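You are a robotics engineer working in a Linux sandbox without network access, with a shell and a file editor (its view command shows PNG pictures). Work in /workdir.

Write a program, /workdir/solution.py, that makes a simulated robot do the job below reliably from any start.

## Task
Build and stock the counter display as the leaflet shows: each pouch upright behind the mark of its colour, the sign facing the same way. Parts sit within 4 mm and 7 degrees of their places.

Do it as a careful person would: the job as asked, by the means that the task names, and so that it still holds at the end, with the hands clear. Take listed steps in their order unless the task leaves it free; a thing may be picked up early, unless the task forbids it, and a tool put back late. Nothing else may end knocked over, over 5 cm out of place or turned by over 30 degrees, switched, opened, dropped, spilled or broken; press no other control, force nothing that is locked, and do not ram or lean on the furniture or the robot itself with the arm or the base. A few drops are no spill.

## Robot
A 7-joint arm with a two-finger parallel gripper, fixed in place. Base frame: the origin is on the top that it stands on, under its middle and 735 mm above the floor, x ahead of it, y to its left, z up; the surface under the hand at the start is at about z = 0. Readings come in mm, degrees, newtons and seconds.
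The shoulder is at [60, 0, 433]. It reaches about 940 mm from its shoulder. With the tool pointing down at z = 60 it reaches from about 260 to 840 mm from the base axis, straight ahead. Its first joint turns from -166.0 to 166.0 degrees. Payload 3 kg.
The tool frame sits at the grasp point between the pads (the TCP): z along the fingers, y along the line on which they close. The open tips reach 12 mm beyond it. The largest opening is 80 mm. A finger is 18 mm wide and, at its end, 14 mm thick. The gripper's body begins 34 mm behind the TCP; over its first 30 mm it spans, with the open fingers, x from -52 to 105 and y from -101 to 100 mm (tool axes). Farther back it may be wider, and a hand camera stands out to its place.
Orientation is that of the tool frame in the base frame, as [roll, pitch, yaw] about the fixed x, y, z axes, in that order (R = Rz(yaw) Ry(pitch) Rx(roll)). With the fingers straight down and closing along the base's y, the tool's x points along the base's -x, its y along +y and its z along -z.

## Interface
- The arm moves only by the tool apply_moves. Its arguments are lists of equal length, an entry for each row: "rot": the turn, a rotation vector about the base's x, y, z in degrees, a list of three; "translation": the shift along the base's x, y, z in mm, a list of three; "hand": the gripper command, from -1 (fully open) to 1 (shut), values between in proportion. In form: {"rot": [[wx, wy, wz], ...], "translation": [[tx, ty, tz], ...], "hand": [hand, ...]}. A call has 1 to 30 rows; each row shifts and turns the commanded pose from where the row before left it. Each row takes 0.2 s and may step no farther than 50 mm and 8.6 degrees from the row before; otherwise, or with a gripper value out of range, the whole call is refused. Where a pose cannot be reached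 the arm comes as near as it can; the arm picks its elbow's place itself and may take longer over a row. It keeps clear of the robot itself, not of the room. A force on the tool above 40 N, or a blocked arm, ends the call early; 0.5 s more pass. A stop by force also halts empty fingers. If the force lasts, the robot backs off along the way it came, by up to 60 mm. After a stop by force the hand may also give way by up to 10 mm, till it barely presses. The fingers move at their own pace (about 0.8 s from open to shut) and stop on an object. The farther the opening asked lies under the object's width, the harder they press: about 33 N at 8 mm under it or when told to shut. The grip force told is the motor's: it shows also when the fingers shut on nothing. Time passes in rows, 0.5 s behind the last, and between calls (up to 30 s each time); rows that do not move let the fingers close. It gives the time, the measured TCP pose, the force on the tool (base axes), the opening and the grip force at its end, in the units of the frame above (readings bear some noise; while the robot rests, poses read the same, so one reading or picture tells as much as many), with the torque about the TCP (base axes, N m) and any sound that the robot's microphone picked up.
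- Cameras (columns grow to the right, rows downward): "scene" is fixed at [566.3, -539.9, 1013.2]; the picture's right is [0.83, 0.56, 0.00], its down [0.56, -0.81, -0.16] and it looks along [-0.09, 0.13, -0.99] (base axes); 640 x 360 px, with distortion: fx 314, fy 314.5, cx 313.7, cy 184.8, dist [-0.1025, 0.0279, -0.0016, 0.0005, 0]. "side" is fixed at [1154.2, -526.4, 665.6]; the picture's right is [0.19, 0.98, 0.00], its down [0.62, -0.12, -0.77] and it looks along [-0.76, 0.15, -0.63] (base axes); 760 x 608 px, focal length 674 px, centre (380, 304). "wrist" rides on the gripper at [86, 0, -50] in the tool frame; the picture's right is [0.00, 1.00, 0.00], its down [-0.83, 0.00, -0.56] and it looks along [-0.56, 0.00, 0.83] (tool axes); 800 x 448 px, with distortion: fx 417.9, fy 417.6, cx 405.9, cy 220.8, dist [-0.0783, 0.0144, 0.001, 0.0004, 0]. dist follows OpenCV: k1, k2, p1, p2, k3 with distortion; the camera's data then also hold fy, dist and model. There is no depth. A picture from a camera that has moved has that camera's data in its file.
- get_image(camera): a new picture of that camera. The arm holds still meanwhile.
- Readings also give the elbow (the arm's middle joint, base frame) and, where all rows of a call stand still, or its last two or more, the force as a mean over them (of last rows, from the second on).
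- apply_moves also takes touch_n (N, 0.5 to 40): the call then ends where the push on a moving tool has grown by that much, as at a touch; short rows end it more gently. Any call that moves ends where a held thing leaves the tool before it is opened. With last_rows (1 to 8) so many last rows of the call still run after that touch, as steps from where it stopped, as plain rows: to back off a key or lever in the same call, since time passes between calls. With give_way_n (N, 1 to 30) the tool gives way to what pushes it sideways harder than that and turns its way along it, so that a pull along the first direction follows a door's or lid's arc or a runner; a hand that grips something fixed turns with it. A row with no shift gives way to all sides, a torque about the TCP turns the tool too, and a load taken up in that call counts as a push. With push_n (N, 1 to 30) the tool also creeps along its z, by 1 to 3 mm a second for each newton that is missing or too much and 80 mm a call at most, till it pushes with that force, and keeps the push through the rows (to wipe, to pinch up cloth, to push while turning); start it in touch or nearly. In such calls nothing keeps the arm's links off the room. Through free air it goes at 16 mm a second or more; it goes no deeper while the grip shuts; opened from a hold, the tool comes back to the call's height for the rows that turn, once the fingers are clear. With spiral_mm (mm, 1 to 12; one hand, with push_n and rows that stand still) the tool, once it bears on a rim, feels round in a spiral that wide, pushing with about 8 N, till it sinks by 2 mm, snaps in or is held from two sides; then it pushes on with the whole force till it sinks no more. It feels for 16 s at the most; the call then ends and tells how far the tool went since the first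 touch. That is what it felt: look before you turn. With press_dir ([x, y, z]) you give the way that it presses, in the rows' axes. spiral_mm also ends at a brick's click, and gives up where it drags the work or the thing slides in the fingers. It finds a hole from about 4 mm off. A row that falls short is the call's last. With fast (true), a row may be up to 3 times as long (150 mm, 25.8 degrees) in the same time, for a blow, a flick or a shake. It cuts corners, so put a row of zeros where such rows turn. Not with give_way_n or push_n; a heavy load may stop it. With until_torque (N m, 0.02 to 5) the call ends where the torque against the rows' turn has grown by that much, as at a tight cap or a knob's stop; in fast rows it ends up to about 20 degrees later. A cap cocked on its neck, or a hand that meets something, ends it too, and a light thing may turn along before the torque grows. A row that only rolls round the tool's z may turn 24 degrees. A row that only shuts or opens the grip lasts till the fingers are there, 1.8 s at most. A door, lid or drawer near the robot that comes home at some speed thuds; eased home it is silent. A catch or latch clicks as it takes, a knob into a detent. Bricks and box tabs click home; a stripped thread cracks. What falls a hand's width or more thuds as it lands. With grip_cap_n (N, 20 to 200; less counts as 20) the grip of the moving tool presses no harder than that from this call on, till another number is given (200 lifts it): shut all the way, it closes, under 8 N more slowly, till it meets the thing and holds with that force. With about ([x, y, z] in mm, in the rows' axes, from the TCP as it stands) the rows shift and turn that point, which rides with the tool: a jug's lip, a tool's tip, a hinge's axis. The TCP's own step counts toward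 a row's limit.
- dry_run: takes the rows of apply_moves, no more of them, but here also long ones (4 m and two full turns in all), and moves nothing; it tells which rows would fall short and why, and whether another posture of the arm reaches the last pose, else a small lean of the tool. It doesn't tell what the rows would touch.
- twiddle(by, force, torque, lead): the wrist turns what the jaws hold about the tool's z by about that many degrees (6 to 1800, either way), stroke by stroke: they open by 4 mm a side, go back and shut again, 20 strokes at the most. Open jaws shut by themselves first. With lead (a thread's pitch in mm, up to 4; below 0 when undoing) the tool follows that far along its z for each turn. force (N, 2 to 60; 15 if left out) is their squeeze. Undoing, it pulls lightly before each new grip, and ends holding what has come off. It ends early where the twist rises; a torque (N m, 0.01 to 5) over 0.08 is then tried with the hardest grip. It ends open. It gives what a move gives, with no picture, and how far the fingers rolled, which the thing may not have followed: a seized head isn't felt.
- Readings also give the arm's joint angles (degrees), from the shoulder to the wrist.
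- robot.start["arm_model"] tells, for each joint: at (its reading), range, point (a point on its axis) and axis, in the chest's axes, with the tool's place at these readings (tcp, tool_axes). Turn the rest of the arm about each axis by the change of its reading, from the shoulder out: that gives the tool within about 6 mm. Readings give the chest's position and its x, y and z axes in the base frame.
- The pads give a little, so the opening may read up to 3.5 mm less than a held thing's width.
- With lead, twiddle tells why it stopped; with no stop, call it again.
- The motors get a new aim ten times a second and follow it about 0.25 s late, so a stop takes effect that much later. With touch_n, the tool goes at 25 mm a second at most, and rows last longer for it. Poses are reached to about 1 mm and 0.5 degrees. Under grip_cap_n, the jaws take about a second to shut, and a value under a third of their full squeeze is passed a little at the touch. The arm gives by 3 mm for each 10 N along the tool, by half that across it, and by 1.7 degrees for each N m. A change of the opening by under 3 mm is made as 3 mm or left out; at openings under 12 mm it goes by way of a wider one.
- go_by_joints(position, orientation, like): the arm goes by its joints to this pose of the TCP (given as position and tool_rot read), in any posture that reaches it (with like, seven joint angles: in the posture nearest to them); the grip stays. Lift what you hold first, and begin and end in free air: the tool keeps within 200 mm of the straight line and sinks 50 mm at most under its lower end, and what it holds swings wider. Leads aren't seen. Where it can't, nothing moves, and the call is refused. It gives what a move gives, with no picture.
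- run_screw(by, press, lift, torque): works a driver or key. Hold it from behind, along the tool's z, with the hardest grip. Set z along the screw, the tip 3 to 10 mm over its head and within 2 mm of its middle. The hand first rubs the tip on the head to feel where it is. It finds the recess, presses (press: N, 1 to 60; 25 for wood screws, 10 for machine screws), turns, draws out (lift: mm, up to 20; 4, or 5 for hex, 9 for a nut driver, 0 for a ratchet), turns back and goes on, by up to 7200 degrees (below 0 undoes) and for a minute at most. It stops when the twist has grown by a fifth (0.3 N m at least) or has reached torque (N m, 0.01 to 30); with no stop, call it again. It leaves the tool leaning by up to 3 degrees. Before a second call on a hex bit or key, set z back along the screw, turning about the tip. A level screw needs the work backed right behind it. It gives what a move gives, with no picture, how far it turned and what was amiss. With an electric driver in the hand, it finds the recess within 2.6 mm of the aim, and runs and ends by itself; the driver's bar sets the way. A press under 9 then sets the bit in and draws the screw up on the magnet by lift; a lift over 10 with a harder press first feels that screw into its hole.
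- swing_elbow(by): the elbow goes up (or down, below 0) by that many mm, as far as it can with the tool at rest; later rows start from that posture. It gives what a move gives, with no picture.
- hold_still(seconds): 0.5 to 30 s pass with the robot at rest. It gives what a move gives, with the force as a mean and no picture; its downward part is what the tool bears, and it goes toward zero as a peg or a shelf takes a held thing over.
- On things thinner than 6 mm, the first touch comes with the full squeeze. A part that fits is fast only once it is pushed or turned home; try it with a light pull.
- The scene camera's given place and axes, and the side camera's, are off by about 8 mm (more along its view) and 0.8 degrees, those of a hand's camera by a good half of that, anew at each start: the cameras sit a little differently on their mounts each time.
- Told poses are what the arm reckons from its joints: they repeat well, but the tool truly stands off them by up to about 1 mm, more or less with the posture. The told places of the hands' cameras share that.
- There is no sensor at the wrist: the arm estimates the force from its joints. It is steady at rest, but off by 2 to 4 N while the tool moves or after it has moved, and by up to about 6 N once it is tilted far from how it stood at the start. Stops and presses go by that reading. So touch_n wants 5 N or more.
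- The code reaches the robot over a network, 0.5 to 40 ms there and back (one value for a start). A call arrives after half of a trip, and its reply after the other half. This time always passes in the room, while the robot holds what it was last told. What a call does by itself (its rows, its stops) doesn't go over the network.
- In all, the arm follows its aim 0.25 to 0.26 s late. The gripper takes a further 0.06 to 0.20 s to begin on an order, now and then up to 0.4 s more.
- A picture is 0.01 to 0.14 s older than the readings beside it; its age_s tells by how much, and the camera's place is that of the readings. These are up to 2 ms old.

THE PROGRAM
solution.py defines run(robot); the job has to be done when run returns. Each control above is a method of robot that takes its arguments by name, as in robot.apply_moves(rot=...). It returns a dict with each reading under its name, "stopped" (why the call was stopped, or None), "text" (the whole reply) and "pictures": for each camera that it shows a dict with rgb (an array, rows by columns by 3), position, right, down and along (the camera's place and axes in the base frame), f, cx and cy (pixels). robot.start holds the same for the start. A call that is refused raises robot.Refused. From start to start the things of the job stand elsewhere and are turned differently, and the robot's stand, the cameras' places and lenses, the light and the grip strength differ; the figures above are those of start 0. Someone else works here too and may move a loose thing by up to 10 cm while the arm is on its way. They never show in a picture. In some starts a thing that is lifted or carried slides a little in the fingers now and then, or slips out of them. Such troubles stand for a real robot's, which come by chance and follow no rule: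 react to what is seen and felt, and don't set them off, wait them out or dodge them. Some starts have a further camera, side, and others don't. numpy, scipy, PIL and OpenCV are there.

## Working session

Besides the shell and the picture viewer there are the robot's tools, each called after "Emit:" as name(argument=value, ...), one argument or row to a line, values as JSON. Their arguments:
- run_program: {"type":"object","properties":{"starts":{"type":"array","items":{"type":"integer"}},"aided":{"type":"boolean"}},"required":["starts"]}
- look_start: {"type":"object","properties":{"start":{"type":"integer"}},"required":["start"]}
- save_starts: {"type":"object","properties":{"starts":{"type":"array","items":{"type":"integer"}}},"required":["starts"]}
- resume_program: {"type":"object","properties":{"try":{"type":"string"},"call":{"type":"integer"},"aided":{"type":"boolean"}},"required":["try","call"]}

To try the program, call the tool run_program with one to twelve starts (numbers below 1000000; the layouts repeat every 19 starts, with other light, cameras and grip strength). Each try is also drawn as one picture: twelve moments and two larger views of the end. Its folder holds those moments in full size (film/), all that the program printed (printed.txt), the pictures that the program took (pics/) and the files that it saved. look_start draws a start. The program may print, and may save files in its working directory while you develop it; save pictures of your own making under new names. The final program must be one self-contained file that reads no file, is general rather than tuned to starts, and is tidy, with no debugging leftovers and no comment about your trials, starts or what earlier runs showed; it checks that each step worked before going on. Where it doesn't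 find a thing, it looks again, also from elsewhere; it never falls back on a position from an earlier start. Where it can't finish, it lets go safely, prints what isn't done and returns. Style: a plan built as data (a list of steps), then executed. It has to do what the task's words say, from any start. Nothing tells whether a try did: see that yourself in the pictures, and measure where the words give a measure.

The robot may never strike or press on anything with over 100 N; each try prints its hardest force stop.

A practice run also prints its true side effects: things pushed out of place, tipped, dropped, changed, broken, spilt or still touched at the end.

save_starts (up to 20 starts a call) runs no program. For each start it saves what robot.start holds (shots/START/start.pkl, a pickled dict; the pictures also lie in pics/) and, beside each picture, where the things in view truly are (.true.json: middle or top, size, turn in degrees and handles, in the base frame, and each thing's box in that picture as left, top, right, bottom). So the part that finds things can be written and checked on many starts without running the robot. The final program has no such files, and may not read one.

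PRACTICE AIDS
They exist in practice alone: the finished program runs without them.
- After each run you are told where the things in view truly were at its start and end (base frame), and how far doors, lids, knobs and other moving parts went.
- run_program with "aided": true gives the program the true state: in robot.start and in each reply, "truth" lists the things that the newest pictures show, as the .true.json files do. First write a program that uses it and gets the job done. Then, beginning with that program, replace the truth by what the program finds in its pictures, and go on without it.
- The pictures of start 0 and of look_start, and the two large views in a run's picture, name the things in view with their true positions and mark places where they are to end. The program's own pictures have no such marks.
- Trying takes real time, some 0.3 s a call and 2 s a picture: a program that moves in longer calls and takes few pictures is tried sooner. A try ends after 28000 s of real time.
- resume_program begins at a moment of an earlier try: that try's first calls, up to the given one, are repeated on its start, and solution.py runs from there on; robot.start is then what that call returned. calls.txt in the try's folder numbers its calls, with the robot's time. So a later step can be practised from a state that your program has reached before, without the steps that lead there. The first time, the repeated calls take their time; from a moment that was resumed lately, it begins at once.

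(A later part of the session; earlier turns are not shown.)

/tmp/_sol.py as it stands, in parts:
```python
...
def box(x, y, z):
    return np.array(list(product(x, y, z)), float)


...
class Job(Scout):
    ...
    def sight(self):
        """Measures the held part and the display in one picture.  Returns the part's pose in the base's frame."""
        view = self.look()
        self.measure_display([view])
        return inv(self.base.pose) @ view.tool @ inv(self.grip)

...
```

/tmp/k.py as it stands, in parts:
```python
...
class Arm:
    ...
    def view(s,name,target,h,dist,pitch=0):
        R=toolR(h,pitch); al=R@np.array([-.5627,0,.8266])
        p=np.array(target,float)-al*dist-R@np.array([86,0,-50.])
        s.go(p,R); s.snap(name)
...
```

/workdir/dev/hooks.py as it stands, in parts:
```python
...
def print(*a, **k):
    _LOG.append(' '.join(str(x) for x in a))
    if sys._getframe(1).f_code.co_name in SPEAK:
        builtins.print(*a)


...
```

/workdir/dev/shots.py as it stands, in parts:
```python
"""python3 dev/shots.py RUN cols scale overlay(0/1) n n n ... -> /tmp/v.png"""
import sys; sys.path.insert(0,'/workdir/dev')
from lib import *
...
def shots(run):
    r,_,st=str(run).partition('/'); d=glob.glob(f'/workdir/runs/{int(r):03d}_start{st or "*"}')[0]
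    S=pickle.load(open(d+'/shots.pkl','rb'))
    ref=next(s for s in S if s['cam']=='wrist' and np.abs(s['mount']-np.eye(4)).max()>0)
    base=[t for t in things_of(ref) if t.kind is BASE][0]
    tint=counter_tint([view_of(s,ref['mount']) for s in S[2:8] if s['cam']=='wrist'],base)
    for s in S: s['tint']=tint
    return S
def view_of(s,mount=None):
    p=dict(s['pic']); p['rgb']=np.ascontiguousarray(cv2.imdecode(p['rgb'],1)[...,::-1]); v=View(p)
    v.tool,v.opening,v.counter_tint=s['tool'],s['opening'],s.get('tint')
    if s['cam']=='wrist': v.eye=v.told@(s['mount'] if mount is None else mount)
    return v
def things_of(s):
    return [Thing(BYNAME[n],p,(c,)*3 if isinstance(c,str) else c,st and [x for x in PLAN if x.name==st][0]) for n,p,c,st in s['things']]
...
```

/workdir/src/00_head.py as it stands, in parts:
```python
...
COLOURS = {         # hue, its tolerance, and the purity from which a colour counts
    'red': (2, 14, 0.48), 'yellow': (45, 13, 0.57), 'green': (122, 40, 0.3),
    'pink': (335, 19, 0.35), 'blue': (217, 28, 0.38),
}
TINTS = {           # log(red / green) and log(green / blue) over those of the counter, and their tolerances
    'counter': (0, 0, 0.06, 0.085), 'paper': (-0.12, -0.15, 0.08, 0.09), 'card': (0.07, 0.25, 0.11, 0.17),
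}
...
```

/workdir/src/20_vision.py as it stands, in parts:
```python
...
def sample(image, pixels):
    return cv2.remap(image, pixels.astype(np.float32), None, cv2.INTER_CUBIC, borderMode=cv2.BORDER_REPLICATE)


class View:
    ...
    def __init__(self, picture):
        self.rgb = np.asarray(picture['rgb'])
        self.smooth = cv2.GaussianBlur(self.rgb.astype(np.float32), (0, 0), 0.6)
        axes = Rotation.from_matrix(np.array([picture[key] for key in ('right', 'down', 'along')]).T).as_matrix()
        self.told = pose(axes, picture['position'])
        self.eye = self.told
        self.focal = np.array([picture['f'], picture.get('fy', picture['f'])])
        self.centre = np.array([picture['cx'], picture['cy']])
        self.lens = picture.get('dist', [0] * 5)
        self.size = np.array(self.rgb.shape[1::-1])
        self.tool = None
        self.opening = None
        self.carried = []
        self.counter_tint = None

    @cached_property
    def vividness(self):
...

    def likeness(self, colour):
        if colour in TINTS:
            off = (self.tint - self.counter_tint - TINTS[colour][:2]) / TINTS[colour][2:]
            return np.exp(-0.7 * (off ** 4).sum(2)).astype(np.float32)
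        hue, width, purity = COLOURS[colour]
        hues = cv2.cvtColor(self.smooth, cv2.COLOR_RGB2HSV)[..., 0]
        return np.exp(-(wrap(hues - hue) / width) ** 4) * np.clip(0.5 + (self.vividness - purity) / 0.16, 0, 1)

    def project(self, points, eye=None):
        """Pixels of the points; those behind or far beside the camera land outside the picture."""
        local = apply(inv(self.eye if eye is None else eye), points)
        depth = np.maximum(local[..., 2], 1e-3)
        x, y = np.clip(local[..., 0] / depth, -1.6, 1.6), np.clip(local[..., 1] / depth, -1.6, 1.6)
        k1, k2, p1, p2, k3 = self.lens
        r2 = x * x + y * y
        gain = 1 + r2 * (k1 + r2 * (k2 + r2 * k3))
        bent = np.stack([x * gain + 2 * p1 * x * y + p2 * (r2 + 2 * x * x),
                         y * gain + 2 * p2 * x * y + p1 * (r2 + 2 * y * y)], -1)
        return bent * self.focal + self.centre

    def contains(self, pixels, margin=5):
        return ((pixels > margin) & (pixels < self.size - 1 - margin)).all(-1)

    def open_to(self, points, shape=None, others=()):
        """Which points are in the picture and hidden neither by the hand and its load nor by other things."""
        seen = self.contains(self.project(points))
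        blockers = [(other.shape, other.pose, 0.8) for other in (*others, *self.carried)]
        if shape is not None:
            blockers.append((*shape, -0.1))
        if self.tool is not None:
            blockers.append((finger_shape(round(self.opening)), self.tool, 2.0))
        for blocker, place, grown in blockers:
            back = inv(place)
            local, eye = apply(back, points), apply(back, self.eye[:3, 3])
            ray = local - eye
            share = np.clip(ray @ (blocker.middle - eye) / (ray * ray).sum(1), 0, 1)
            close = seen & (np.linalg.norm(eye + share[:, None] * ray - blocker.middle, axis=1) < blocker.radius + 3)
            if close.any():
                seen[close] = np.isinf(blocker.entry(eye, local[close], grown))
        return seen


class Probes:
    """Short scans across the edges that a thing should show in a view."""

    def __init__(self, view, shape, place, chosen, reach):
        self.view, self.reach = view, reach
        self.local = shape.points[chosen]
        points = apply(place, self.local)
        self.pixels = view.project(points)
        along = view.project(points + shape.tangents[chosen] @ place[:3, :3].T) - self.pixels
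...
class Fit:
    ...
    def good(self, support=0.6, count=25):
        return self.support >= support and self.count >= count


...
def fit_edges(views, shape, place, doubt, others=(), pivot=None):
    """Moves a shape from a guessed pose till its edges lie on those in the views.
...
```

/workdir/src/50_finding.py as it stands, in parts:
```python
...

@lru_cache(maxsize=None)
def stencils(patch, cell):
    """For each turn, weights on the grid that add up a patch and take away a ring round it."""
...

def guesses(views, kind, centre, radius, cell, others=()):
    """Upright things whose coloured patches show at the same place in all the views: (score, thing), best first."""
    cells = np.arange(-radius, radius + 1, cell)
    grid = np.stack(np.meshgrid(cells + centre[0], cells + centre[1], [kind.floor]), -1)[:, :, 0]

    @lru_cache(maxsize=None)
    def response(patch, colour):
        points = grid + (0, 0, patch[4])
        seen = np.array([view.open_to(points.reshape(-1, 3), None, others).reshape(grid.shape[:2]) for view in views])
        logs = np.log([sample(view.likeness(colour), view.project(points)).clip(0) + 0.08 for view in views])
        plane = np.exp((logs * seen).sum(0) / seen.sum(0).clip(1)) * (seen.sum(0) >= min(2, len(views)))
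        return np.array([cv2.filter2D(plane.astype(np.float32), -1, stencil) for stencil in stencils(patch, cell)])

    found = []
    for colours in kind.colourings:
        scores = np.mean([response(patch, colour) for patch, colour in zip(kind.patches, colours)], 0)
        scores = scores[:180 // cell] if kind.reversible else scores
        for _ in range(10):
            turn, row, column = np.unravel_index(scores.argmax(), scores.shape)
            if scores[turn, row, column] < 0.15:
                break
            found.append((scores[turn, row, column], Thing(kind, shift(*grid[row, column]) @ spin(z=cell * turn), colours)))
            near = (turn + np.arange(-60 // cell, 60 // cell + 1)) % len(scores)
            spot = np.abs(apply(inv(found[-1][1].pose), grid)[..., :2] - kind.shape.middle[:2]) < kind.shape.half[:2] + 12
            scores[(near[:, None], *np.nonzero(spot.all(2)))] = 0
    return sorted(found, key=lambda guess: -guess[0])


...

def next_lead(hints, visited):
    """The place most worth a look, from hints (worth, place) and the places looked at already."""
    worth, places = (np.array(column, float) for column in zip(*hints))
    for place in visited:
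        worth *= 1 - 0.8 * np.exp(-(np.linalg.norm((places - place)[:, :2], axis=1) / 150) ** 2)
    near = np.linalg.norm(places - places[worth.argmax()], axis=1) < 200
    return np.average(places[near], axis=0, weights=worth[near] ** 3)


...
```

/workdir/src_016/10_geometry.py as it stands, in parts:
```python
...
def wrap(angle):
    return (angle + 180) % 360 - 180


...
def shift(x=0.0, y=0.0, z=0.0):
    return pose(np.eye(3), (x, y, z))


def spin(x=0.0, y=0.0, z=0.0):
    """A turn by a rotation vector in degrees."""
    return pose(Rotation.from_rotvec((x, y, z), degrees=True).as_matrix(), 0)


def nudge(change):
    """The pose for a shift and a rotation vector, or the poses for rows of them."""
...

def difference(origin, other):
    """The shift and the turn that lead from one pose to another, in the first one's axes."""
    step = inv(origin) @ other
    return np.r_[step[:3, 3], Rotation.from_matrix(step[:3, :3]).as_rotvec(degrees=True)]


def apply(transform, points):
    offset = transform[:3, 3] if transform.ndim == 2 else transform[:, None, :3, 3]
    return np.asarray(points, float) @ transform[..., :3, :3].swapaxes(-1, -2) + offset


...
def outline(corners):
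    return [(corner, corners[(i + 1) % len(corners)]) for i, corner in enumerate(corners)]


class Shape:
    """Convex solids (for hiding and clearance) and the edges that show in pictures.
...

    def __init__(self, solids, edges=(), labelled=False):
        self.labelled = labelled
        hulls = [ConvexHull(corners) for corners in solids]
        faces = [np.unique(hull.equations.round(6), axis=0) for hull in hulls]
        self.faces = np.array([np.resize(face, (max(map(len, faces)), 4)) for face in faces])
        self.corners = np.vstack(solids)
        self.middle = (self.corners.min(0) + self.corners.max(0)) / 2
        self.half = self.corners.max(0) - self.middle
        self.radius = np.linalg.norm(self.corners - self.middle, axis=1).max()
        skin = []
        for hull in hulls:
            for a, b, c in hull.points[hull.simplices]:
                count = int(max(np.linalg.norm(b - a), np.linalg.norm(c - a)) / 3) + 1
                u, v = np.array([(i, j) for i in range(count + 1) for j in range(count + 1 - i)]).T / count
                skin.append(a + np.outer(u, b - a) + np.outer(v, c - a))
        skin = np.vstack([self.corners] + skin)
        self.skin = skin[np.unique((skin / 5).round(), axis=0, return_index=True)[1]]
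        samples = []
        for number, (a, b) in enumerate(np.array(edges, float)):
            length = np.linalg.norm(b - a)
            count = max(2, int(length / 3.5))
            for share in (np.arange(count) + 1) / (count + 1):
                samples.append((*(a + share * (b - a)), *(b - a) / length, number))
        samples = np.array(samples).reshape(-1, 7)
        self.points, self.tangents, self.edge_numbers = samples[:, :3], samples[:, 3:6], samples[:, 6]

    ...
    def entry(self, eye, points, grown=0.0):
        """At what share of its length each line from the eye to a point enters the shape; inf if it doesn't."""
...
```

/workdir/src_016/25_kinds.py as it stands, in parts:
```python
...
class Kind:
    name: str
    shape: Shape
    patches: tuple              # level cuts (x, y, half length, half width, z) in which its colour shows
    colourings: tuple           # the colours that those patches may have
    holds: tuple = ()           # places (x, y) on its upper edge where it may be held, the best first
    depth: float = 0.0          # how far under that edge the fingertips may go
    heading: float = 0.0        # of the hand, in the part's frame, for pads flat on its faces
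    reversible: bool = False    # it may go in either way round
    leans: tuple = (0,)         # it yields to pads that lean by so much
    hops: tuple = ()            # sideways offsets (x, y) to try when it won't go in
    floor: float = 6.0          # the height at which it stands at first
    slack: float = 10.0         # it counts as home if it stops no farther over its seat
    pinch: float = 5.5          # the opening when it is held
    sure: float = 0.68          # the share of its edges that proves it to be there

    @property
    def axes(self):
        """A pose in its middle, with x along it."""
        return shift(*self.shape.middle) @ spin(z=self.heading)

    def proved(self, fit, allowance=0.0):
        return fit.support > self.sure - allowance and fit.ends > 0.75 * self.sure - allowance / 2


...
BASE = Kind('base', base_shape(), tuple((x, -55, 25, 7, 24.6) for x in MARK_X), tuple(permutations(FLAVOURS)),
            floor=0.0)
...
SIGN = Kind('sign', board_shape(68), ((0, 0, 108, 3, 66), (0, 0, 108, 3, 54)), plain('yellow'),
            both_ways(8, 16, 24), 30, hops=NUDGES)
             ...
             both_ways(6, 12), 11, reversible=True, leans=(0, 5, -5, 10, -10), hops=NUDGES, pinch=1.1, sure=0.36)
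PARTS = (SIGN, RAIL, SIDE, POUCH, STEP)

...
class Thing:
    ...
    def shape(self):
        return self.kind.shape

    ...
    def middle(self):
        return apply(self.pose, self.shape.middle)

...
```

View /tmp/v.png

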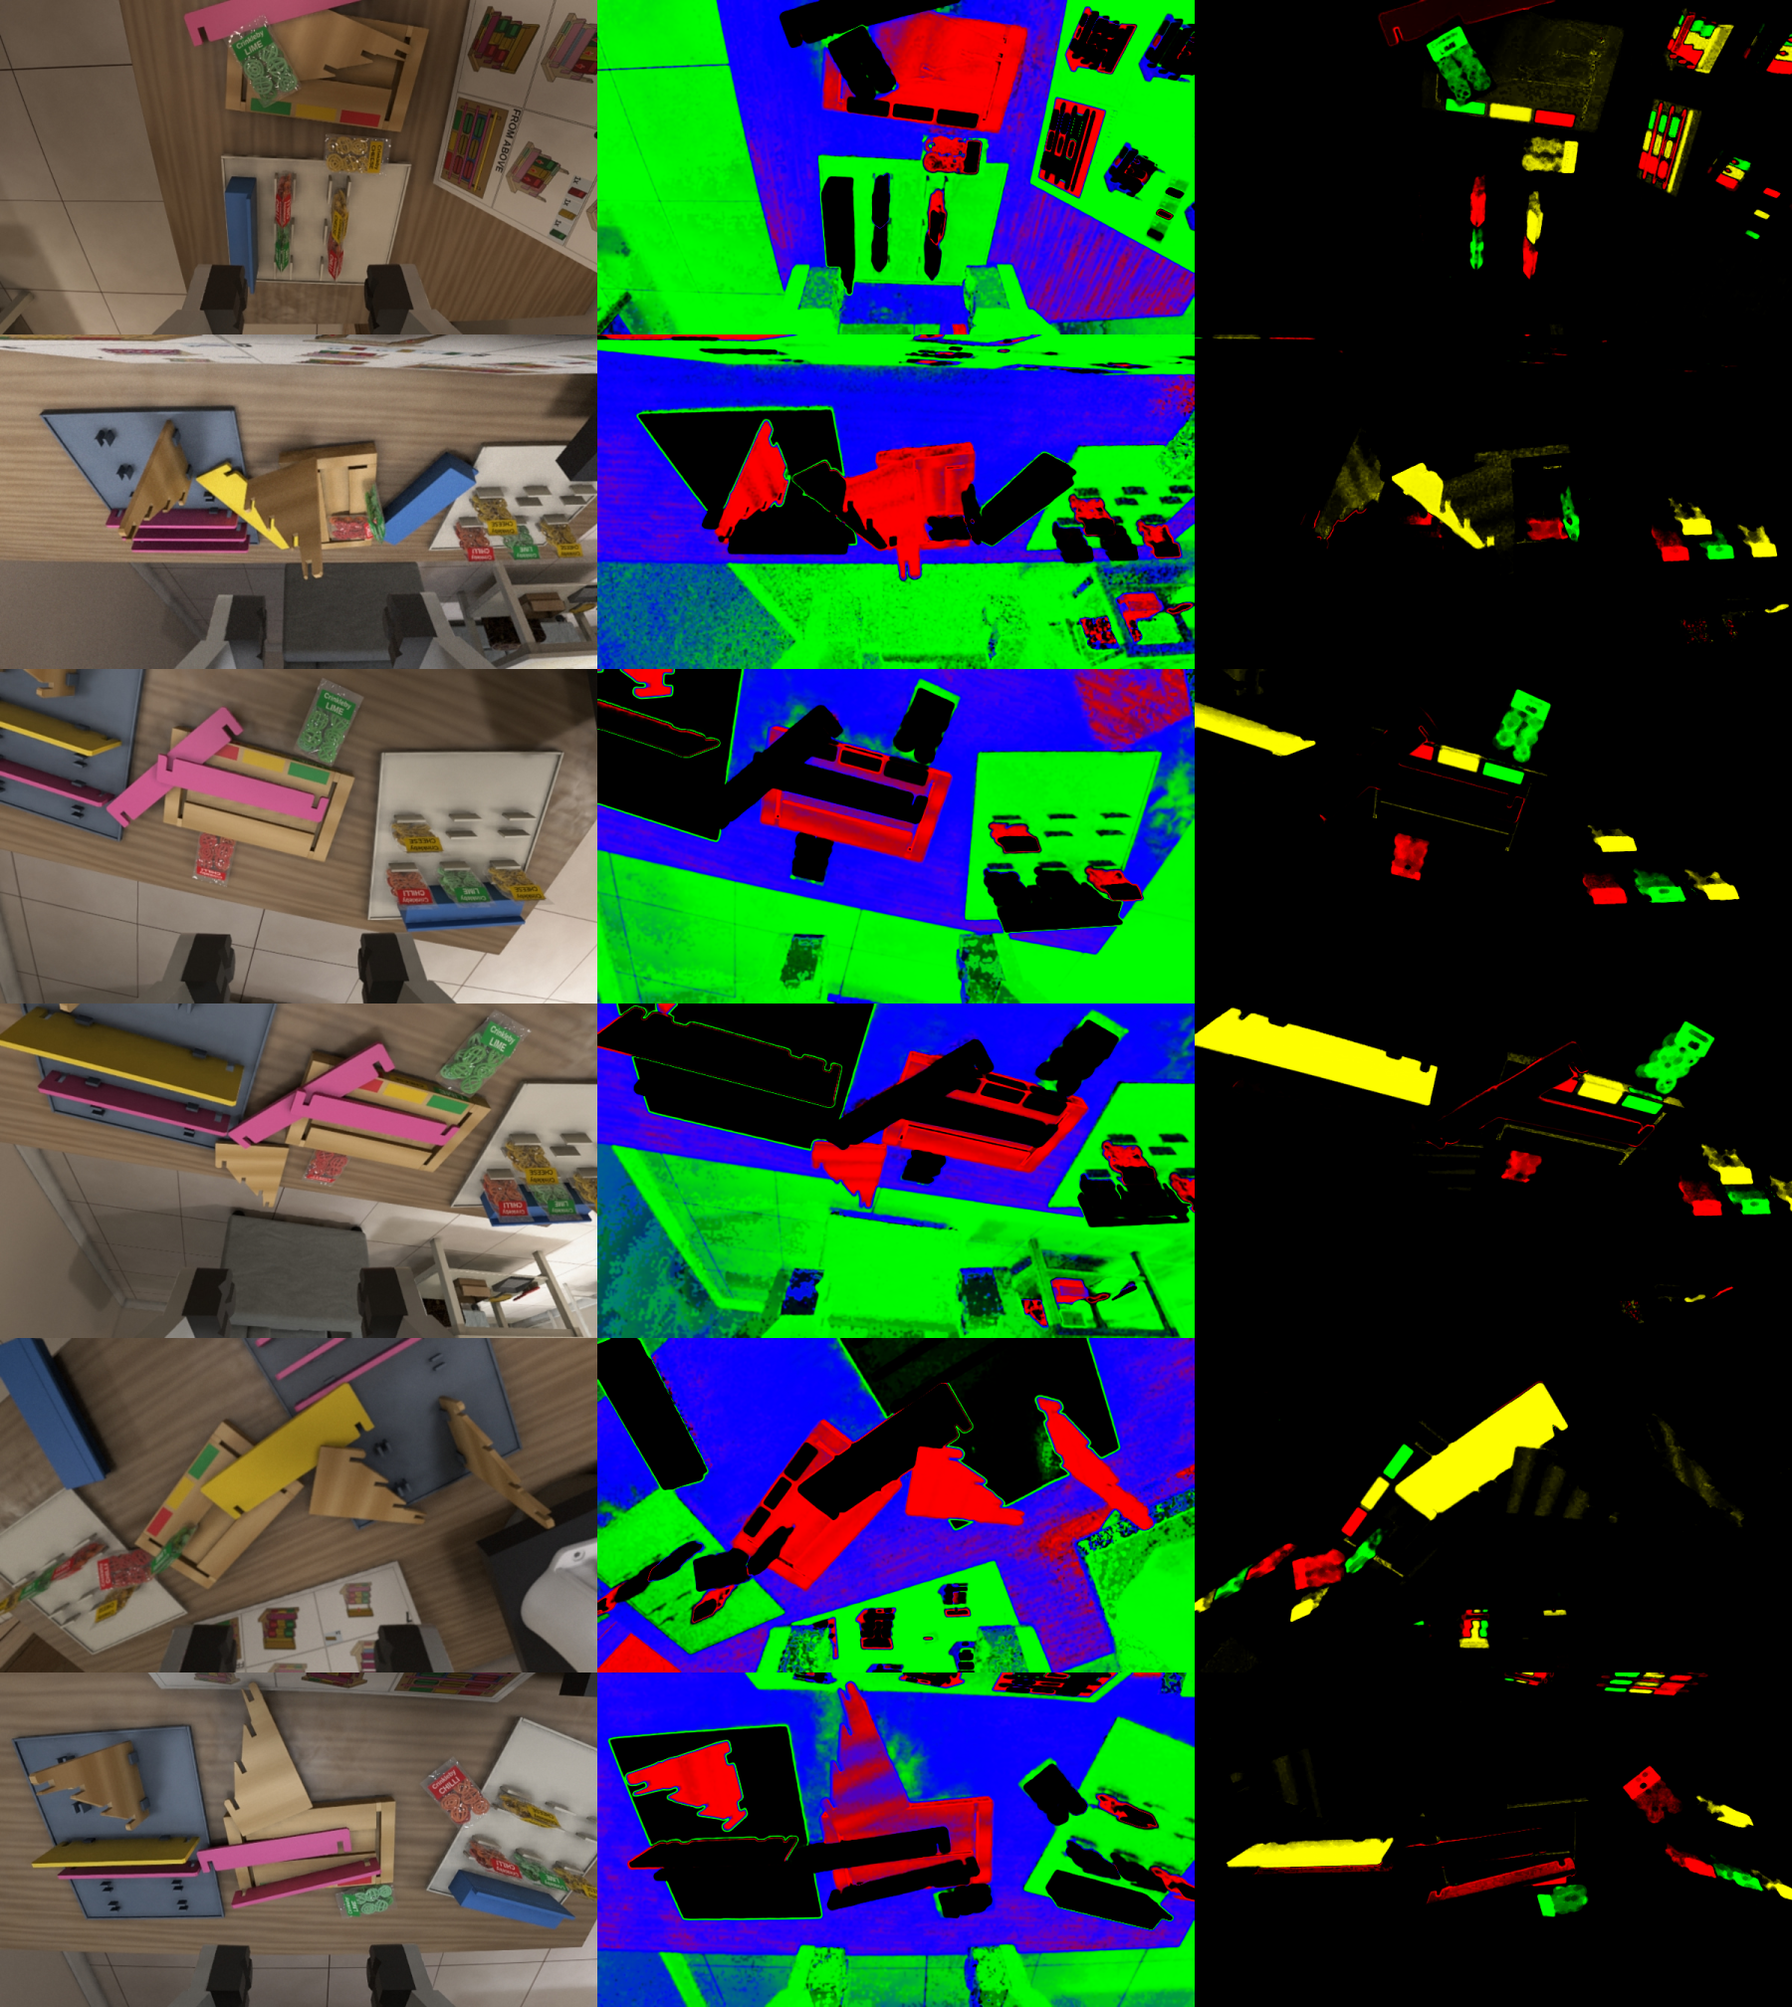

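```bash
cd /workdir; cat > dev/ed.py <<'E'
def sub(f,a,b,n=1):
    f='/workdir/src/'+f if '/' not in f else f
    s=open(f).read(); assert s.count(a)>=1,(f,a); assert n==0 or s.count(a)==1,('many',f,a); open(f,'w').write(s.replace(a,b))
def cut(f,a,b,new):
    """replace from the start of a up to (not including) b"""
    f='/workdir/src/'+f
    s=open(f).read(); i=s.index(a); j=s.index(b,i) if b else len(s); open(f,'w').write(s[:i]+new+s[j:])
E
python3 - <<'E'
import sys; sys.path.insert(0,'/workdir/dev')
from ed import *
cut('20_vision.py','    def open_to(self','class Probes','''    def blocked(self, points, others, shape=None):
        """At what share of its length each line of sight meets the hand, its load or another thing; inf if not."""
        blockers = [(other.shape, other.pose, 0.8) for other in (*others, *self.carried)]
        if shape is not None:
            blockers.append((*shape, -0.1))
        if self.tool is not None:
            blockers.append((finger_shape(round(self.opening)), self.tool, 2.0))
        shares = np.full(len(points), np.inf)
        for blocker, place, grown in blockers:
            back = inv(place)
            local, eye = apply(back, points), apply(back, self.eye[:3, 3])
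            ray = local - eye
            share = np.clip(ray @ (blocker.middle - eye) / (ray * ray).sum(1), 0, 1)
            close = np.linalg.norm(eye + share[:, None] * ray - blocker.middle, axis=1) < blocker.radius + 3
            if close.any():
                shares[close] = np.minimum(shares[close], blocker.entry(eye, local[close], grown))
        return shares

    def open_to(self, points, shape=None, others=()):
        """Which points are in the picture and not hidden."""
        seen = self.contains(self.project(points))
        seen[seen] = np.isinf(self.blocked(points[seen], others, shape))
        return seen

    def depths(self, things):
        """How far along the view the things are at each pixel; inf where there is none."""
        grid = np.stack(np.meshgrid(*[np.arange(1.5, size, 4) for size in self.size]), -1)
        flat = cv2.undistortPoints(((grid - self.centre) / self.focal).reshape(-1, 1, 2), np.eye(3), np.array(self.lens, float))
        shares = self.blocked(apply(self.eye, 2000 * np.c_[flat[:, 0], np.ones(len(flat))]), things)
        return 2000 * shares.reshape(grid.shape[:2]).repeat(4, 0).repeat(4, 1)[:self.size[1], :self.size[0]]


''')
sub('10_geometry.py','''@lru_cache(maxsize=None)
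def finger_shape''','''def leaflet_shape():
    sheet = [(-210, 0, 0), (210, 0, 0), (210, 186, 265), (-210, 186, 265)]
    return Shape([np.vstack([sheet, np.add(sheet, (0, 2, 0))])], outline(sheet), spacing=12)


@lru_cache(maxsize=None)
def finger_shape''')
sub('10_geometry.py','def __init__(self, solids, edges=(), labelled=False):','def __init__(self, solids, edges=(), labelled=False, spacing=5):')
sub('10_geometry.py','np.linalg.norm(c - a)) / 3) + 1','np.linalg.norm(c - a)) / 0.6 / spacing) + 1')
sub('10_geometry.py','(skin / 5).round()','(skin / spacing).round()')
sub('25_kinds.py','PARTS = (SIGN','''LEAFLET = Kind('leaflet', leaflet_shape(), ((0, 18, 205, 10, 22), (-190, 45, 18, 30, 65), (190, 45, 18, 30, 65),
                                            (0, -14, 205, 10, 0), (-228, 0, 15, 25, 0), (228, 0, 15, 25, 0)),
               (('paper',) * 3 + ('counter',) * 3,), floor=0.0)
PARTS = (SIGN''')
sub('50_finding.py','def next_lead','''def find_leaflet(views, centre, known):
    fits = [(fit_edges(views, LEAFLET.shape, guess.pose, (14, 8, 1, 1, 1, 4), known, np.eye(4)), guess)
            for _, guess in guesses(views, LEAFLET, centre, 420, 6, known)[:4]]
    fit, guess = max(fits, key=lambda fit: fit[0].support, default=(Fit(None), None))
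    return replace(guess, pose=fit.pose) if fit.good(0.5, 100) else None


def next_lead''')
E
cat > dev/leaf.py <<'E'
import sys; sys.path.insert(0,'/workdir/dev')
from shots import *
for run in ['16/%d'%i for i in (0,1,2,3,4,5,6,11,15,16,17,18)]+['15/%d'%i for i in (7,8,9,10,12,13,14)]:
    S=shots(run); n=next(i for i,s in enumerate(S) if 'take' in s['stack']); m=S[n]['mount']; T=things_of(S[n]); B=[t for t in T if t.kind is BASE][0]
    L=[t for s in S for t in s['truth'] if 'leaflet' in t['name']][0]; P=shift(*L['centre'][:2])@spin(z=L['yaw'])@shift(y=-96.5)
    V=[view_of(s,m) for s in S[:n] if s['cam']=='wrist']
    t=time.time(); G=guesses(V,LEAFLET,B.middle,420,6,T)[:4]; t1=time.time()-t
    out=[]
    for sc,g in G:
        f=fit_edges(V,LEAFLET.shape,g.pose,(14,8,1,1,1,4),T,np.eye(4)); d=difference(P,f.pose)
        out.append('%.2f s%.2f n%d %s'%(sc,f.support,f.count,np.round(d[[0,1,3,5]]).astype(int) if np.abs(d).max()<30 else '-'))
    print(run,len(V),'%.0f+%.0fs'%(t1,time.time()-t-t1),'dist %d'%np.linalg.norm(P[:2,3]-B.middle[:2]),' | '.join(out))
E
python3 dev/leaf.py
```

```text
16/0 16 13+4s dist 181 0.24 s0.61 n2006 [5 5 2 0] | 0.24 s0.56 n1024 - | 0.23 s0.63 n2005 [5 5 2 0] | 0.23 s0.47 n1777 -
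16/1 13 9+2s dist 189 0.26 s0.68 n1327 [6 1 1 0] | 0.23 s0.38 n876 - | 0.21 s0.36 n464 - | 0.18 s0.52 n1471 -
16/2 13 9+2s dist 179 0.24 s0.50 n1139 - | 0.22 s0.72 n1268 [-7  0 -3 -1] | 0.22 s0.51 n1058 - | 0.20 s0.34 n564 -
16/3 13 9+2s dist 290 0.20 s0.34 n1196 - | 0.19 s0.66 n1117 [-9  1  0  0] | 0.19 s0.37 n644 - | 0.18 s0.67 n1102 -
16/4 13 9+2s dist 237 0.20 s0.48 n1294 - | 0.20 s0.41 n535 - | 0.19 s0.39 n890 - | 0.18 s0.65 n1185 [-1  2  1  1]
16/5 13 9+1s dist 279 0.21 s0.57 n1180 - | 0.20 s0.26 n124 - | 0.20 s0.27 n288 - | 0.18 s0.60 n774 -
16/6 13 9+2s dist 266 0.25 s0.53 n1213 - | 0.19 s0.48 n1295 - | 0.18 s0.53 n791 - | 0.18 s0.46 n804 -
16/11 19 12+4s dist 264 0.20 s0.50 n1168 - | 0.20 s0.60 n1792 [-9 -1 -1 -1] | 0.19 s0.64 n1212 - | 0.17 s0.43 n2212 -
16/15 13 9+2s dist 247 0.24 s0.77 n866 [2 3 3 1] | 0.21 s0.72 n872 [2 5 4 1] | 0.20 s0.25 n950 - | 0.17 s0.28 n1215 -
16/16 13 9+3s dist 252 0.20 s0.78 n1192 [11 -1  1  0] | 0.19 s0.69 n815 - | 0.18 s0.30 n1429 - | 0.17 s0.41 n517 -
16/17 13 9+2s dist 210 0.28 s0.53 n389 - | 0.23 s0.75 n970 [ 6  6 -1  1] | 0.22 s0.51 n147 - | 0.21 s0.50 n865 -
16/18 13 9+3s dist 222 0.20 s0.47 n838 - | 0.20 s0.49 n892 - | 0.20 s0.32 n385 - | 0.19 s0.57 n1268 -
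15/7 13 9+3s dist 189 0.25 s0.54 n1343 - | 0.20 s0.52 n884 - | 0.18 s0.42 n1411 - | 0.18 s0.35 n757 -
15/8 13 9+3s dist 217 0.22 s0.64 n1181 - | 0.21 s0.38 n699 - | 0.19 s0.32 n1482 - | 0.19 s0.42 n815 -
15/9 16 11+3s dist 185 0.22 s0.81 n1726 [2 1 5 0] | 0.21 s0.48 n1146 - | 0.20 s0.31 n995 - | 0.20 s0.48 n871 -
15/10 13 9+2s dist 293 0.21 s0.69 n1098 [3 3 4 1] | 0.18 s0.69 n1096 [3 3 4 1] | 0.18 s0.32 n575 - | 0.18 s0.33 n502 -
15/12 13 9+3s dist 213 0.27 s0.56 n1308 - | 0.20 s0.36 n744 - | 0.20 s0.39 n1852 - | 0.19 s0.66 n921 -
15/13 13 9+2s dist 246 0.24 s0.86 n946 [-5  5  0  0] | 0.21 s0.86 n946 [-5  5 -1  0] | 0.19 s0.49 n846 - | 0.18 s0.45 n660 -
15/14 13 10+3s dist 200 0.23 s0.34 n476 - | 0.22 s0.81 n1296 [-9  3 -2  0] | 0.22 s0.50 n976 - | 0.22 s0.35 n2105 -
```

```bash
cd /workdir; python3 - <<'E'
import sys; sys.path.insert(0,'/workdir/dev')
from ed import *
cut('25_kinds.py','LEAFLET = Kind','PARTS = (SIGN',"LEAFLET = Kind('leaflet', leaflet_shape(), floor=0.0)\n")
sub('25_kinds.py',"    patches: tuple              #","    patches: tuple = ()         #")
sub('25_kinds.py',"    colourings: tuple           #","    colourings: tuple = ()      #")
cut('50_finding.py','def find_leaflet','def next_lead','''def plane_grid(centre, radius, cell, height=0.0):
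    cells = np.arange(-radius, radius + 1, cell)
    return np.stack(np.meshgrid(cells + centre[0], cells + centre[1], [height]), -1)[:, :, 0]


def coloured(views, colour, grid, others):
    """For each view, how well each point of a grid shows a colour (0 if it is hidden), and whether it is in sight."""
    seen = np.array([view.open_to(grid.reshape(-1, 3), None, others).reshape(grid.shape[:2]) for view in views])
    return np.array([sample(view.likeness(colour), view.project(grid)).clip(0) for view in views]) * seen, seen


def find_leaflet(views, centre, known):
    """The leaflet leans back from the work.  No view shows the counter through it, and some show it all round its foot."""
    def share(colour, height, percentile):
        values, seen = coloured(views, colour, plane_grid(centre, 640, 8, height), known)
        ranks = np.sort(np.where(seen, values, 2), 0)
        index = np.rint((seen.sum(0) - 1).clip(0) * percentile).astype(int)
        return np.where(seen.any(0), np.take_along_axis(ranks, index[None], 0)[0], 0.4).astype(np.float32)

    across = np.linspace(-200, 200, 11)
    counter = share('counter', 0, 0.85)
    tests = [(counter, box(across, (-12,), (0,)))] + [(counter, box((x, 1.08 * x), (-5, 10, 25), (0,))) for x in (-222, 222)]
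    tests += [(share('paper', z, 0.3), box(across, (0.7 * z,), (0,))) for z in (6, 45, 90, 135)]
    poses = np.array([shift(*centre[:2]) @ spin(z=bearing) @ shift(y=distance) @ spin(z=turn) for bearing, distance, turn
                      in product(np.arange(0, 360, 2.5), range(130, 400, 9), range(-39, 40, 3))])
    scores = sum(np.log(0.1 + sample(plane, ((apply(poses, points) - centre)[..., :2].swapaxes(0, 1).reshape(-1, 3888, 2) + 640) / 8).reshape(len(points), -1).mean(0))
                 for plane, points in tests)
    fits = []
    for _ in range(3):
        best = poses[scores.argmax()]
        fits.append((scores.max(),fit_edges(views, LEAFLET.shape, best, (14, 6, 1, 1, 1, 2.5), known, np.eye(4))))
        scores[np.linalg.norm((poses - best)[:, :3, 3], axis=1) < 40] = -np.inf
    return fits


''')
s=open('/workdir/dev/leaf.py').read()
s=s.replace("G=guesses(V,LEAFLET,B.middle,420,6,T)[:4]","G=find_leaflet(V,B.middle,T)").replace("for sc,g in G:","for sc,f in G:").replace("f=fit_edges(V,LEAFLET.shape,g.pose,(14,8,1,1,1,4),T,np.eye(4)); ","")
open('/workdir/dev/leaf.py','w').write(s)
E
python3 dev/leaf.py
```

```text
16/0 16 17+0s dist 181 -0.47 s0.60 n2003 [4 2 1 0] | -1.13 s0.20 n1061 - | -1.14 s0.53 n1956 -
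16/1 13 14+0s dist 189 -0.79 s0.51 n1200 - | -0.82 s0.49 n1273 - | -0.91 s0.65 n1322 [ 6  0 -1  0]
16/2 13 14+0s dist 179 -0.56 s0.81 n1260 [ 2 -1  0  0] | -1.10 s0.65 n1044 - | -1.27 s0.26 n731 -
16/3 13 14+0s dist 290 -0.34 s0.67 n1116 [1 0 0 0] | -1.22 s0.52 n1116 [-9  0  1  0] | -1.36 s0.62 n1063 -
16/4 13 14+0s dist 237 -0.47 s0.62 n1186 [-2  2  0  0] | -1.03 s0.64 n1183 [-9  2  1  0] | -1.07 s0.72 n1407 -
16/5 13 14+0s dist 279 -0.64 s0.75 n1020 [-9  4  0  1] | -1.30 s0.18 n1056 - | -1.33 s0.18 n987 -
16/6 13 14+0s dist 266 -0.59 s0.64 n1173 [6 6 5 1] | -1.20 s0.50 n1216 - | -1.32 s0.46 n1074 -
16/11 19 17+0s dist 264 nan s0.64 n1424 - | -0.55 s0.75 n1826 [ 1 -1  4 -1] | -1.08 s0.43 n2211 -
16/15 13 15+0s dist 247 -0.57 s0.78 n865 [2 3 3 1] | -1.34 s0.61 n846 - | -1.39 s0.70 n869 [3 6 1 1]
16/16 13 15+0s dist 252 -0.51 s0.94 n1210 [ 0 -1  5  0] | -1.02 s0.64 n1139 - | -1.05 s0.64 n1099 -
16/17 13 14+0s dist 210 -0.53 s0.76 n968 [ 6  5 -1  1] | -1.21 s0.70 n959 - | -1.39 s0.69 n912 -
16/18 13 15+0s dist 222 -0.59 s0.67 n1034 [ 8  2 -1  0] | -1.26 s0.57 n1138 - | -1.52 s0.43 n1195 -
15/7 13 16+0s dist 189 -0.89 s0.71 n1408 [9 2 0 2] | -1.29 s0.54 n1449 - | -1.61 s0.62 n1283 -
15/8 13 15+0s dist 217 -0.76 s0.71 n1371 [ 0  2 -1  0] | -1.02 s0.68 n1467 - | -1.18 s0.69 n1337 -
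15/9 16 18+0s dist 185 -0.46 s0.82 n1721 [2 1 5 0] | -1.24 s0.66 n1733 [ 2  0 -4  0] | -1.49 s0.55 n1727 -
15/10 13 15+0s dist 293 -0.88 s0.61 n1094 [ 3  3 -1 -1] | -1.16 s0.42 n1419 - | -1.28 s0.42 n1366 -
15/12 13 14+0s dist 213 -0.75 s0.72 n1366 [2 2 3 1] | -0.86 s0.67 n945 - | -1.18 s0.67 n967 -
15/13 13 14+0s dist 246 -0.74 s0.84 n945 [-2  5 -2  0] | -1.17 s0.71 n1067 - | -1.37 s0.66 n1268 -
15/14 13 14+0s dist 200 -0.45 s0.84 n1290 [-8  3  1  0] | -1.17 s0.73 n1004 - | -1.18 s0.65 n1139 -/tmp/_sol.py:1055: RuntimeWarning: invalid value encountered in log
  scores = sum(np.log(0.1 + sample(plane, ((apply(poses, points) - centre)[..., :2].swapaxes(0, 1).reshape(-1, 3888, 2) + 640) / 8).reshape(len(points), -1).mean(0))
```

```bash
cd /workdir; wc -l src/*.py; sed -n '/^def plane_grid/,/^def next_lead/p' src/50_finding.py; python3 - <<'E'
import sys; sys.path.insert(0,'/workdir/dev')
from shots import *
for run in ['16/1','15/12','15/7']:
    S=shots(run); n=next(i for i,s in enumerate(S) if 'take' in s['stack']); m=S[n]['mount']; T=things_of(S[n]); B=[t for t in T if t.kind is BASE][0]
    L=[t for s in S for t in s['truth'] if 'leaflet' in t['name']][0]; P=shift(*L['centre'][:2])@spin(z=L['yaw'])@shift(y=-96.5)
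    V=[view_of(s,m) for s in S[:n] if s['cam']=='wrist']
    print(run,[(round(s,2),difference(P,f.pose)[[0,1,5]].round()) for s,f in find_leaflet(V,B.middle,T)], 'base in leaflet frame',apply(inv(P),B.middle))
E
```

```text
   28 src/00_head.py
  199 src/10_geometry.py
  256 src/20_vision.py
  100 src/25_kinds.py
  186 src/30_arm.py
  182 src/40_planner.py
  131 src/50_finding.py
  454 src/60_job.py
 1536 total
def plane_grid(centre, radius, cell, height=0.0):
    cells = np.arange(-radius, radius + 1, cell)
    return np.stack(np.meshgrid(cells + centre[0], cells + centre[1], [height]), -1)[:, :, 0]


def coloured(views, colour, grid, others):
    """For each view, how well each point of a grid shows a colour (0 if it is hidden), and whether it is in sight."""
    seen = np.array([view.open_to(grid.reshape(-1, 3), None, others).reshape(grid.shape[:2]) for view in views])
    return np.array([sample(view.likeness(colour), view.project(grid)).clip(0) for view in views]) * seen, seen


def find_leaflet(views, centre, known):
    """The leaflet leans back from the work.  No view shows the counter through it, and some show it all round its foot."""
    def share(colour, height, percentile):
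        values, seen = coloured(views, colour, plane_grid(centre, 640, 8, height), known)
        ranks = np.sort(np.where(seen, values, 2), 0)
        index = np.rint((seen.sum(0) - 1).clip(0) * percentile).astype(int)
        return np.where(seen.any(0), np.take_along_axis(ranks, index[None], 0)[0], 0.4).astype(np.float32)

    across = np.linspace(-200, 200, 11)
    counter = share('counter', 0, 0.85)
    tests = [(counter, box(across, (-12,), (0,)))] + [(counter, box((x, 1.08 * x), (-5, 10, 25), (0,))) for x in (-222, 222)]
    tests += [(share('paper', z, 0.3), box(across, (0.7 * z,), (0,))) for z in (6, 45, 90, 135)]
    poses = np.array([shift(*centre[:2]) @ spin(z=bearing) @ shift(y=distance) @ spin(z=turn) for bearing, distance, turn
                      in product(np.arange(0, 360, 2.5), range(130, 400, 9), range(-39, 40, 3))])
    scores = sum(np.log(0.1 + sample(plane, ((apply(poses, points) - centre)[..., :2].swapaxes(0, 1).reshape(-1, 3888, 2) + 640) / 8).reshape(len(points), -1).mean(0))
                 for plane, points in tests)
    fits = []
    for _ in range(3):
        best = poses[scores.argmax()]
        fits.append((scores.max(),fit_edges(views, LEAFLET.shape, best, (14, 6, 1, 1, 1, 2.5), known, np.eye(4))))
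        scores[np.linalg.norm((poses - best)[:, :3, 3], axis=1) < 40] = -np.inf
    return fits


def next_lead(hints, visited):
16/1 [(np.float32(-0.79), array([ 263., -428., -176.])), (np.float32(-0.82), array([ -87., -453., -176.])), (np.float32(-0.91), array([6., 0., 0.]))] base in leaflet frame [  52.43 -181.7    11.77]
15/12 [(np.float32(-0.75), array([2., 2., 1.])), (np.float32(-0.86), array([-107., -440., -179.])), (np.float32(-1.18), array([ -86., -440., -179.]))] base in leaflet frame [  13.05 -212.8    11.94]
15/7 [(np.float32(-0.89), array([9., 2., 2.])), (np.float32(-1.29), array([-67.,   6.,  -0.])), (np.float32(-1.61), array([63., -0., -0.]))] base in leaflet frame [ -23.7  -188.13   12.08]
```

```bash
cd /workdir; python3 - <<'E'
import sys; sys.path.insert(0,'/workdir/dev')
from ed import *
cut('50_finding.py','def plane_grid','def next_lead','''def find_leaflet(views, centre):
    """The leaflet faces the work: printed paper in nearly all views, with the counter showing round its foot."""
    @lru_cache(maxsize=None)
    def shown(colour, height, quantile):
        values, seen = coloured(views, colour, plane_grid(centre, 700, 10, height))
        rank = np.rint((seen.sum(0) - 1).clip(0) * quantile).astype(int)
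        return np.where(seen.any(0), np.take_along_axis(np.sort(values + 2 * ~seen, 0), rank[None], 0)[0], 0.1)

    across = np.linspace(-200, 200, 21)
    tests = [('counter', 0, 0.85, box(across, (-14,), (0,)))]
    tests += [('counter', 0, 0.85, box((x, 1.08 * x), (-5, 10, 25), (0,))) for x in (-222, 222)]
    tests += [('paper', z, 0.3, box(across, (0.7 * z,), (0,))) for z in (6, 45, 90)]
    tests += [('pink', z, 0.6, box(across, (0.7 * z,), (0,))) for z in (45, 125)]
    bearings, distances, turns = box(np.arange(0, 360, 2.5), range(130, 400, 10), range(-39, 40, 3)).T
    poses = shift(*centre[:2]) @ yawed(bearings) @ nudge(np.outer(distances, (0, 1, 0, 0, 0, 0))) @ yawed(turns)
    scores = 0
    for *test, points in tests:
        columns, rows = np.rint((apply(poses, points) - centre)[..., :2] / 10 + 70).astype(int).T
        scores = scores + np.log(0.03 + shown(*test)[rows, columns].mean(0))
    return scores,poses


''')
sub('50_finding.py','def guesses(','''def plane_grid(centre, radius, cell, height=0.0):
    cells = np.arange(-radius, radius + 1, cell)
    return np.stack(np.meshgrid(cells + centre[0], cells + centre[1], [height]), -1)[:, :, 0]


def coloured(views, colour, grid, others=()):
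    """For each view, how well each point of a grid shows a colour (0 if it is hidden), and whether it is in sight."""
    seen = np.array([view.open_to(grid.reshape(-1, 3), None, others).reshape(grid.shape[:2]) for view in views])
    return np.array([sample(view.likeness(colour), view.project(grid)).clip(0) for view in views]) * seen, seen


def guesses(''')
cut('50_finding.py','    cells = np.arange(-radius, radius + 1, cell)\n    grid =','        return np.array([cv2.filter2D','''    grid = plane_grid(centre, radius, cell, kind.floor)

    @lru_cache(maxsize=None)
    def response(patch, colour):
        values, seen = coloured(views, colour, grid + (0, 0, patch[4]), others)
        plane = np.exp((np.log(values + 0.08) * seen).sum(0) / seen.sum(0).clip(1)) * (seen.sum(0) >= min(2, len(views)))
''')
sub('10_geometry.py','def difference(','''def yawed(angles):
    return nudge(np.outer(angles, (0, 0, 0, 0, 0, 1)))


def difference(''')
cut('20_vision.py','    def likeness(self','    def project','''    def likeness(self, colour):
        """How well each pixel shows a colour, from 0 to 1."""
        if colour in self.likenesses:
            return self.likenesses[colour]
        if colour in TINTS:
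            off = (self.tint - self.counter_tint - TINTS[colour][:2]) / TINTS[colour][2:]
            likeness = np.exp(-0.7 * (off ** 4).sum(2))
        else:
            hue, width, purity = COLOURS[colour]
            hues = cv2.cvtColor(self.smooth, cv2.COLOR_RGB2HSV)[..., 0]
            likeness = np.exp(-(wrap(hues - hue) / width) ** 4) * np.clip(0.5 + (self.vividness - purity) / 0.16, 0, 1)
        return self.likenesses.setdefault(colour, likeness.astype(np.float32))

''')
sub('20_vision.py','        self.counter_tint = None\n','        self.counter_tint = None\n        self.likenesses = {}\n')
E
cat > dev/leaf.py <<'E'
import sys; sys.path.insert(0,'/workdir/dev')
from shots import *
for run in ['16/%d'%i for i in (0,1,2,3,4,5,6,11,15,16,17,18)]+['15/%d'%i for i in (7,8,9,10,12,13,14)]:
    S=shots(run); n=next(i for i,s in enumerate(S) if 'take' in s['stack']); m=S[n]['mount']; T=things_of(S[n]); B=[t for t in T if t.kind is BASE][0]
    L=[t for s in S for t in s['truth'] if 'leaflet' in t['name']][0]; P=shift(*L['centre'][:2])@spin(z=L['yaw'])@shift(y=-96.5)
    out=[]
    for V in ([view_of(s,m) for s in S[:n] if s['cam']=='wrist'],[view_of(s,m) for s in S[:8] if s['cam']=='wrist']):
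        t=time.time(); sc,ps=find_leaflet(V,B.middle); b=ps[sc.argmax()]
        far=np.linalg.norm((ps-b)[:,:3,3],axis=1)>150
        out.append('%d %.0fs %.1f %s second %.1f'%(len(V),time.time()-t,sc.max(),difference(P,b)[[0,1,5]].round(),sc[far].max()))
    print(run,' | '.join(out))
E
python3 dev/leaf.py
```

```text
16/0 16 6s -6.4 [ 1. -2.  1.] second -8.3 | 7 3s -5.7 [-7. -4. -5.] second -7.1
16/1 13 4s -5.8 [-2.  0.  1.] second -7.7 | 7 3s -6.2 [-2.  0. -2.] second -7.6
16/2 13 5s -6.4 [ -2. -10.  -2.] second -7.8 | 7 3s -6.3 [ -2. -10.  -2.] second -7.6
16/3 13 4s -5.1 [-0. -0. -3.] second -7.6 | 7 3s -6.9 [100.  -7.  -2.] second -7.4
16/4 13 4s -5.2 [-5. -9. -3.] second -7.9 | 7 3s -5.0 [-5. -9. -3.] second -7.3
16/5 13 4s -5.1 [-12.  -4.  -3.] second -7.6 | 7 3s -6.8 [11.  4.  4.] second -7.1
16/6 13 5s -6.0 [11. 11. -0.] second -7.0 | 7 3s -5.9 [22.  8.  3.] second -7.8
16/11 19 6s -5.8 [-2. -7. -3.] second -6.9 | 7 3s -6.4 [267.   4.   7.] second -6.4
16/15 13 4s -5.3 [-5. -7. -4.] second -6.8 | 7 3s -5.4 [-5. -7. -4.] second -6.2
16/16 13 5s -6.2 [-1. -3. -3.] second -7.2 | 7 3s -6.5 [-30.  -5.  -4.] second -7.0
16/17 13 4s -5.3 [5. 9. 4.] second -6.9 | 7 3s -5.9 [-23.   0.  -7.] second -6.9
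16/18 13 5s -5.1 [ 4. -5. -4.] second -6.7 | 7 3s -5.2 [ 4. -5. -4.] second -7.0
15/7 13 5s -5.7 [-2. -9. -4.] second -8.4 | 7 3s -5.5 [-2. -9. -4.] second -7.7
15/8 13 5s -6.3 [ 7. -1.  2.] second -7.3 | 7 3s -6.2 [-5. -6. -2.] second -7.3
15/9 16 5s -6.1 [-47.  -5.  -3.] second -8.5 | 7 3s -6.5 [ 2. -6. -3.] second -7.9
15/10 13 5s -6.3 [-3.  9. -2.] second -8.0 | 7 3s -6.0 [ 4. -6. -5.] second -7.5
15/12 13 5s -6.0 [ 0. -3. -3.] second -7.4 | 7 3s -6.0 [-9. -4. -3.] second -7.4
15/13 13 5s -5.6 [-9.  4. -4.] second -6.9 | 7 3s -6.1 [-30.   6.  -5.] second -7.5
15/14 13 5s -5.8 [6. 2. 2.] second -7.6 | 7 3s -5.8 [-36.   2.  -6.] second -6.9
```

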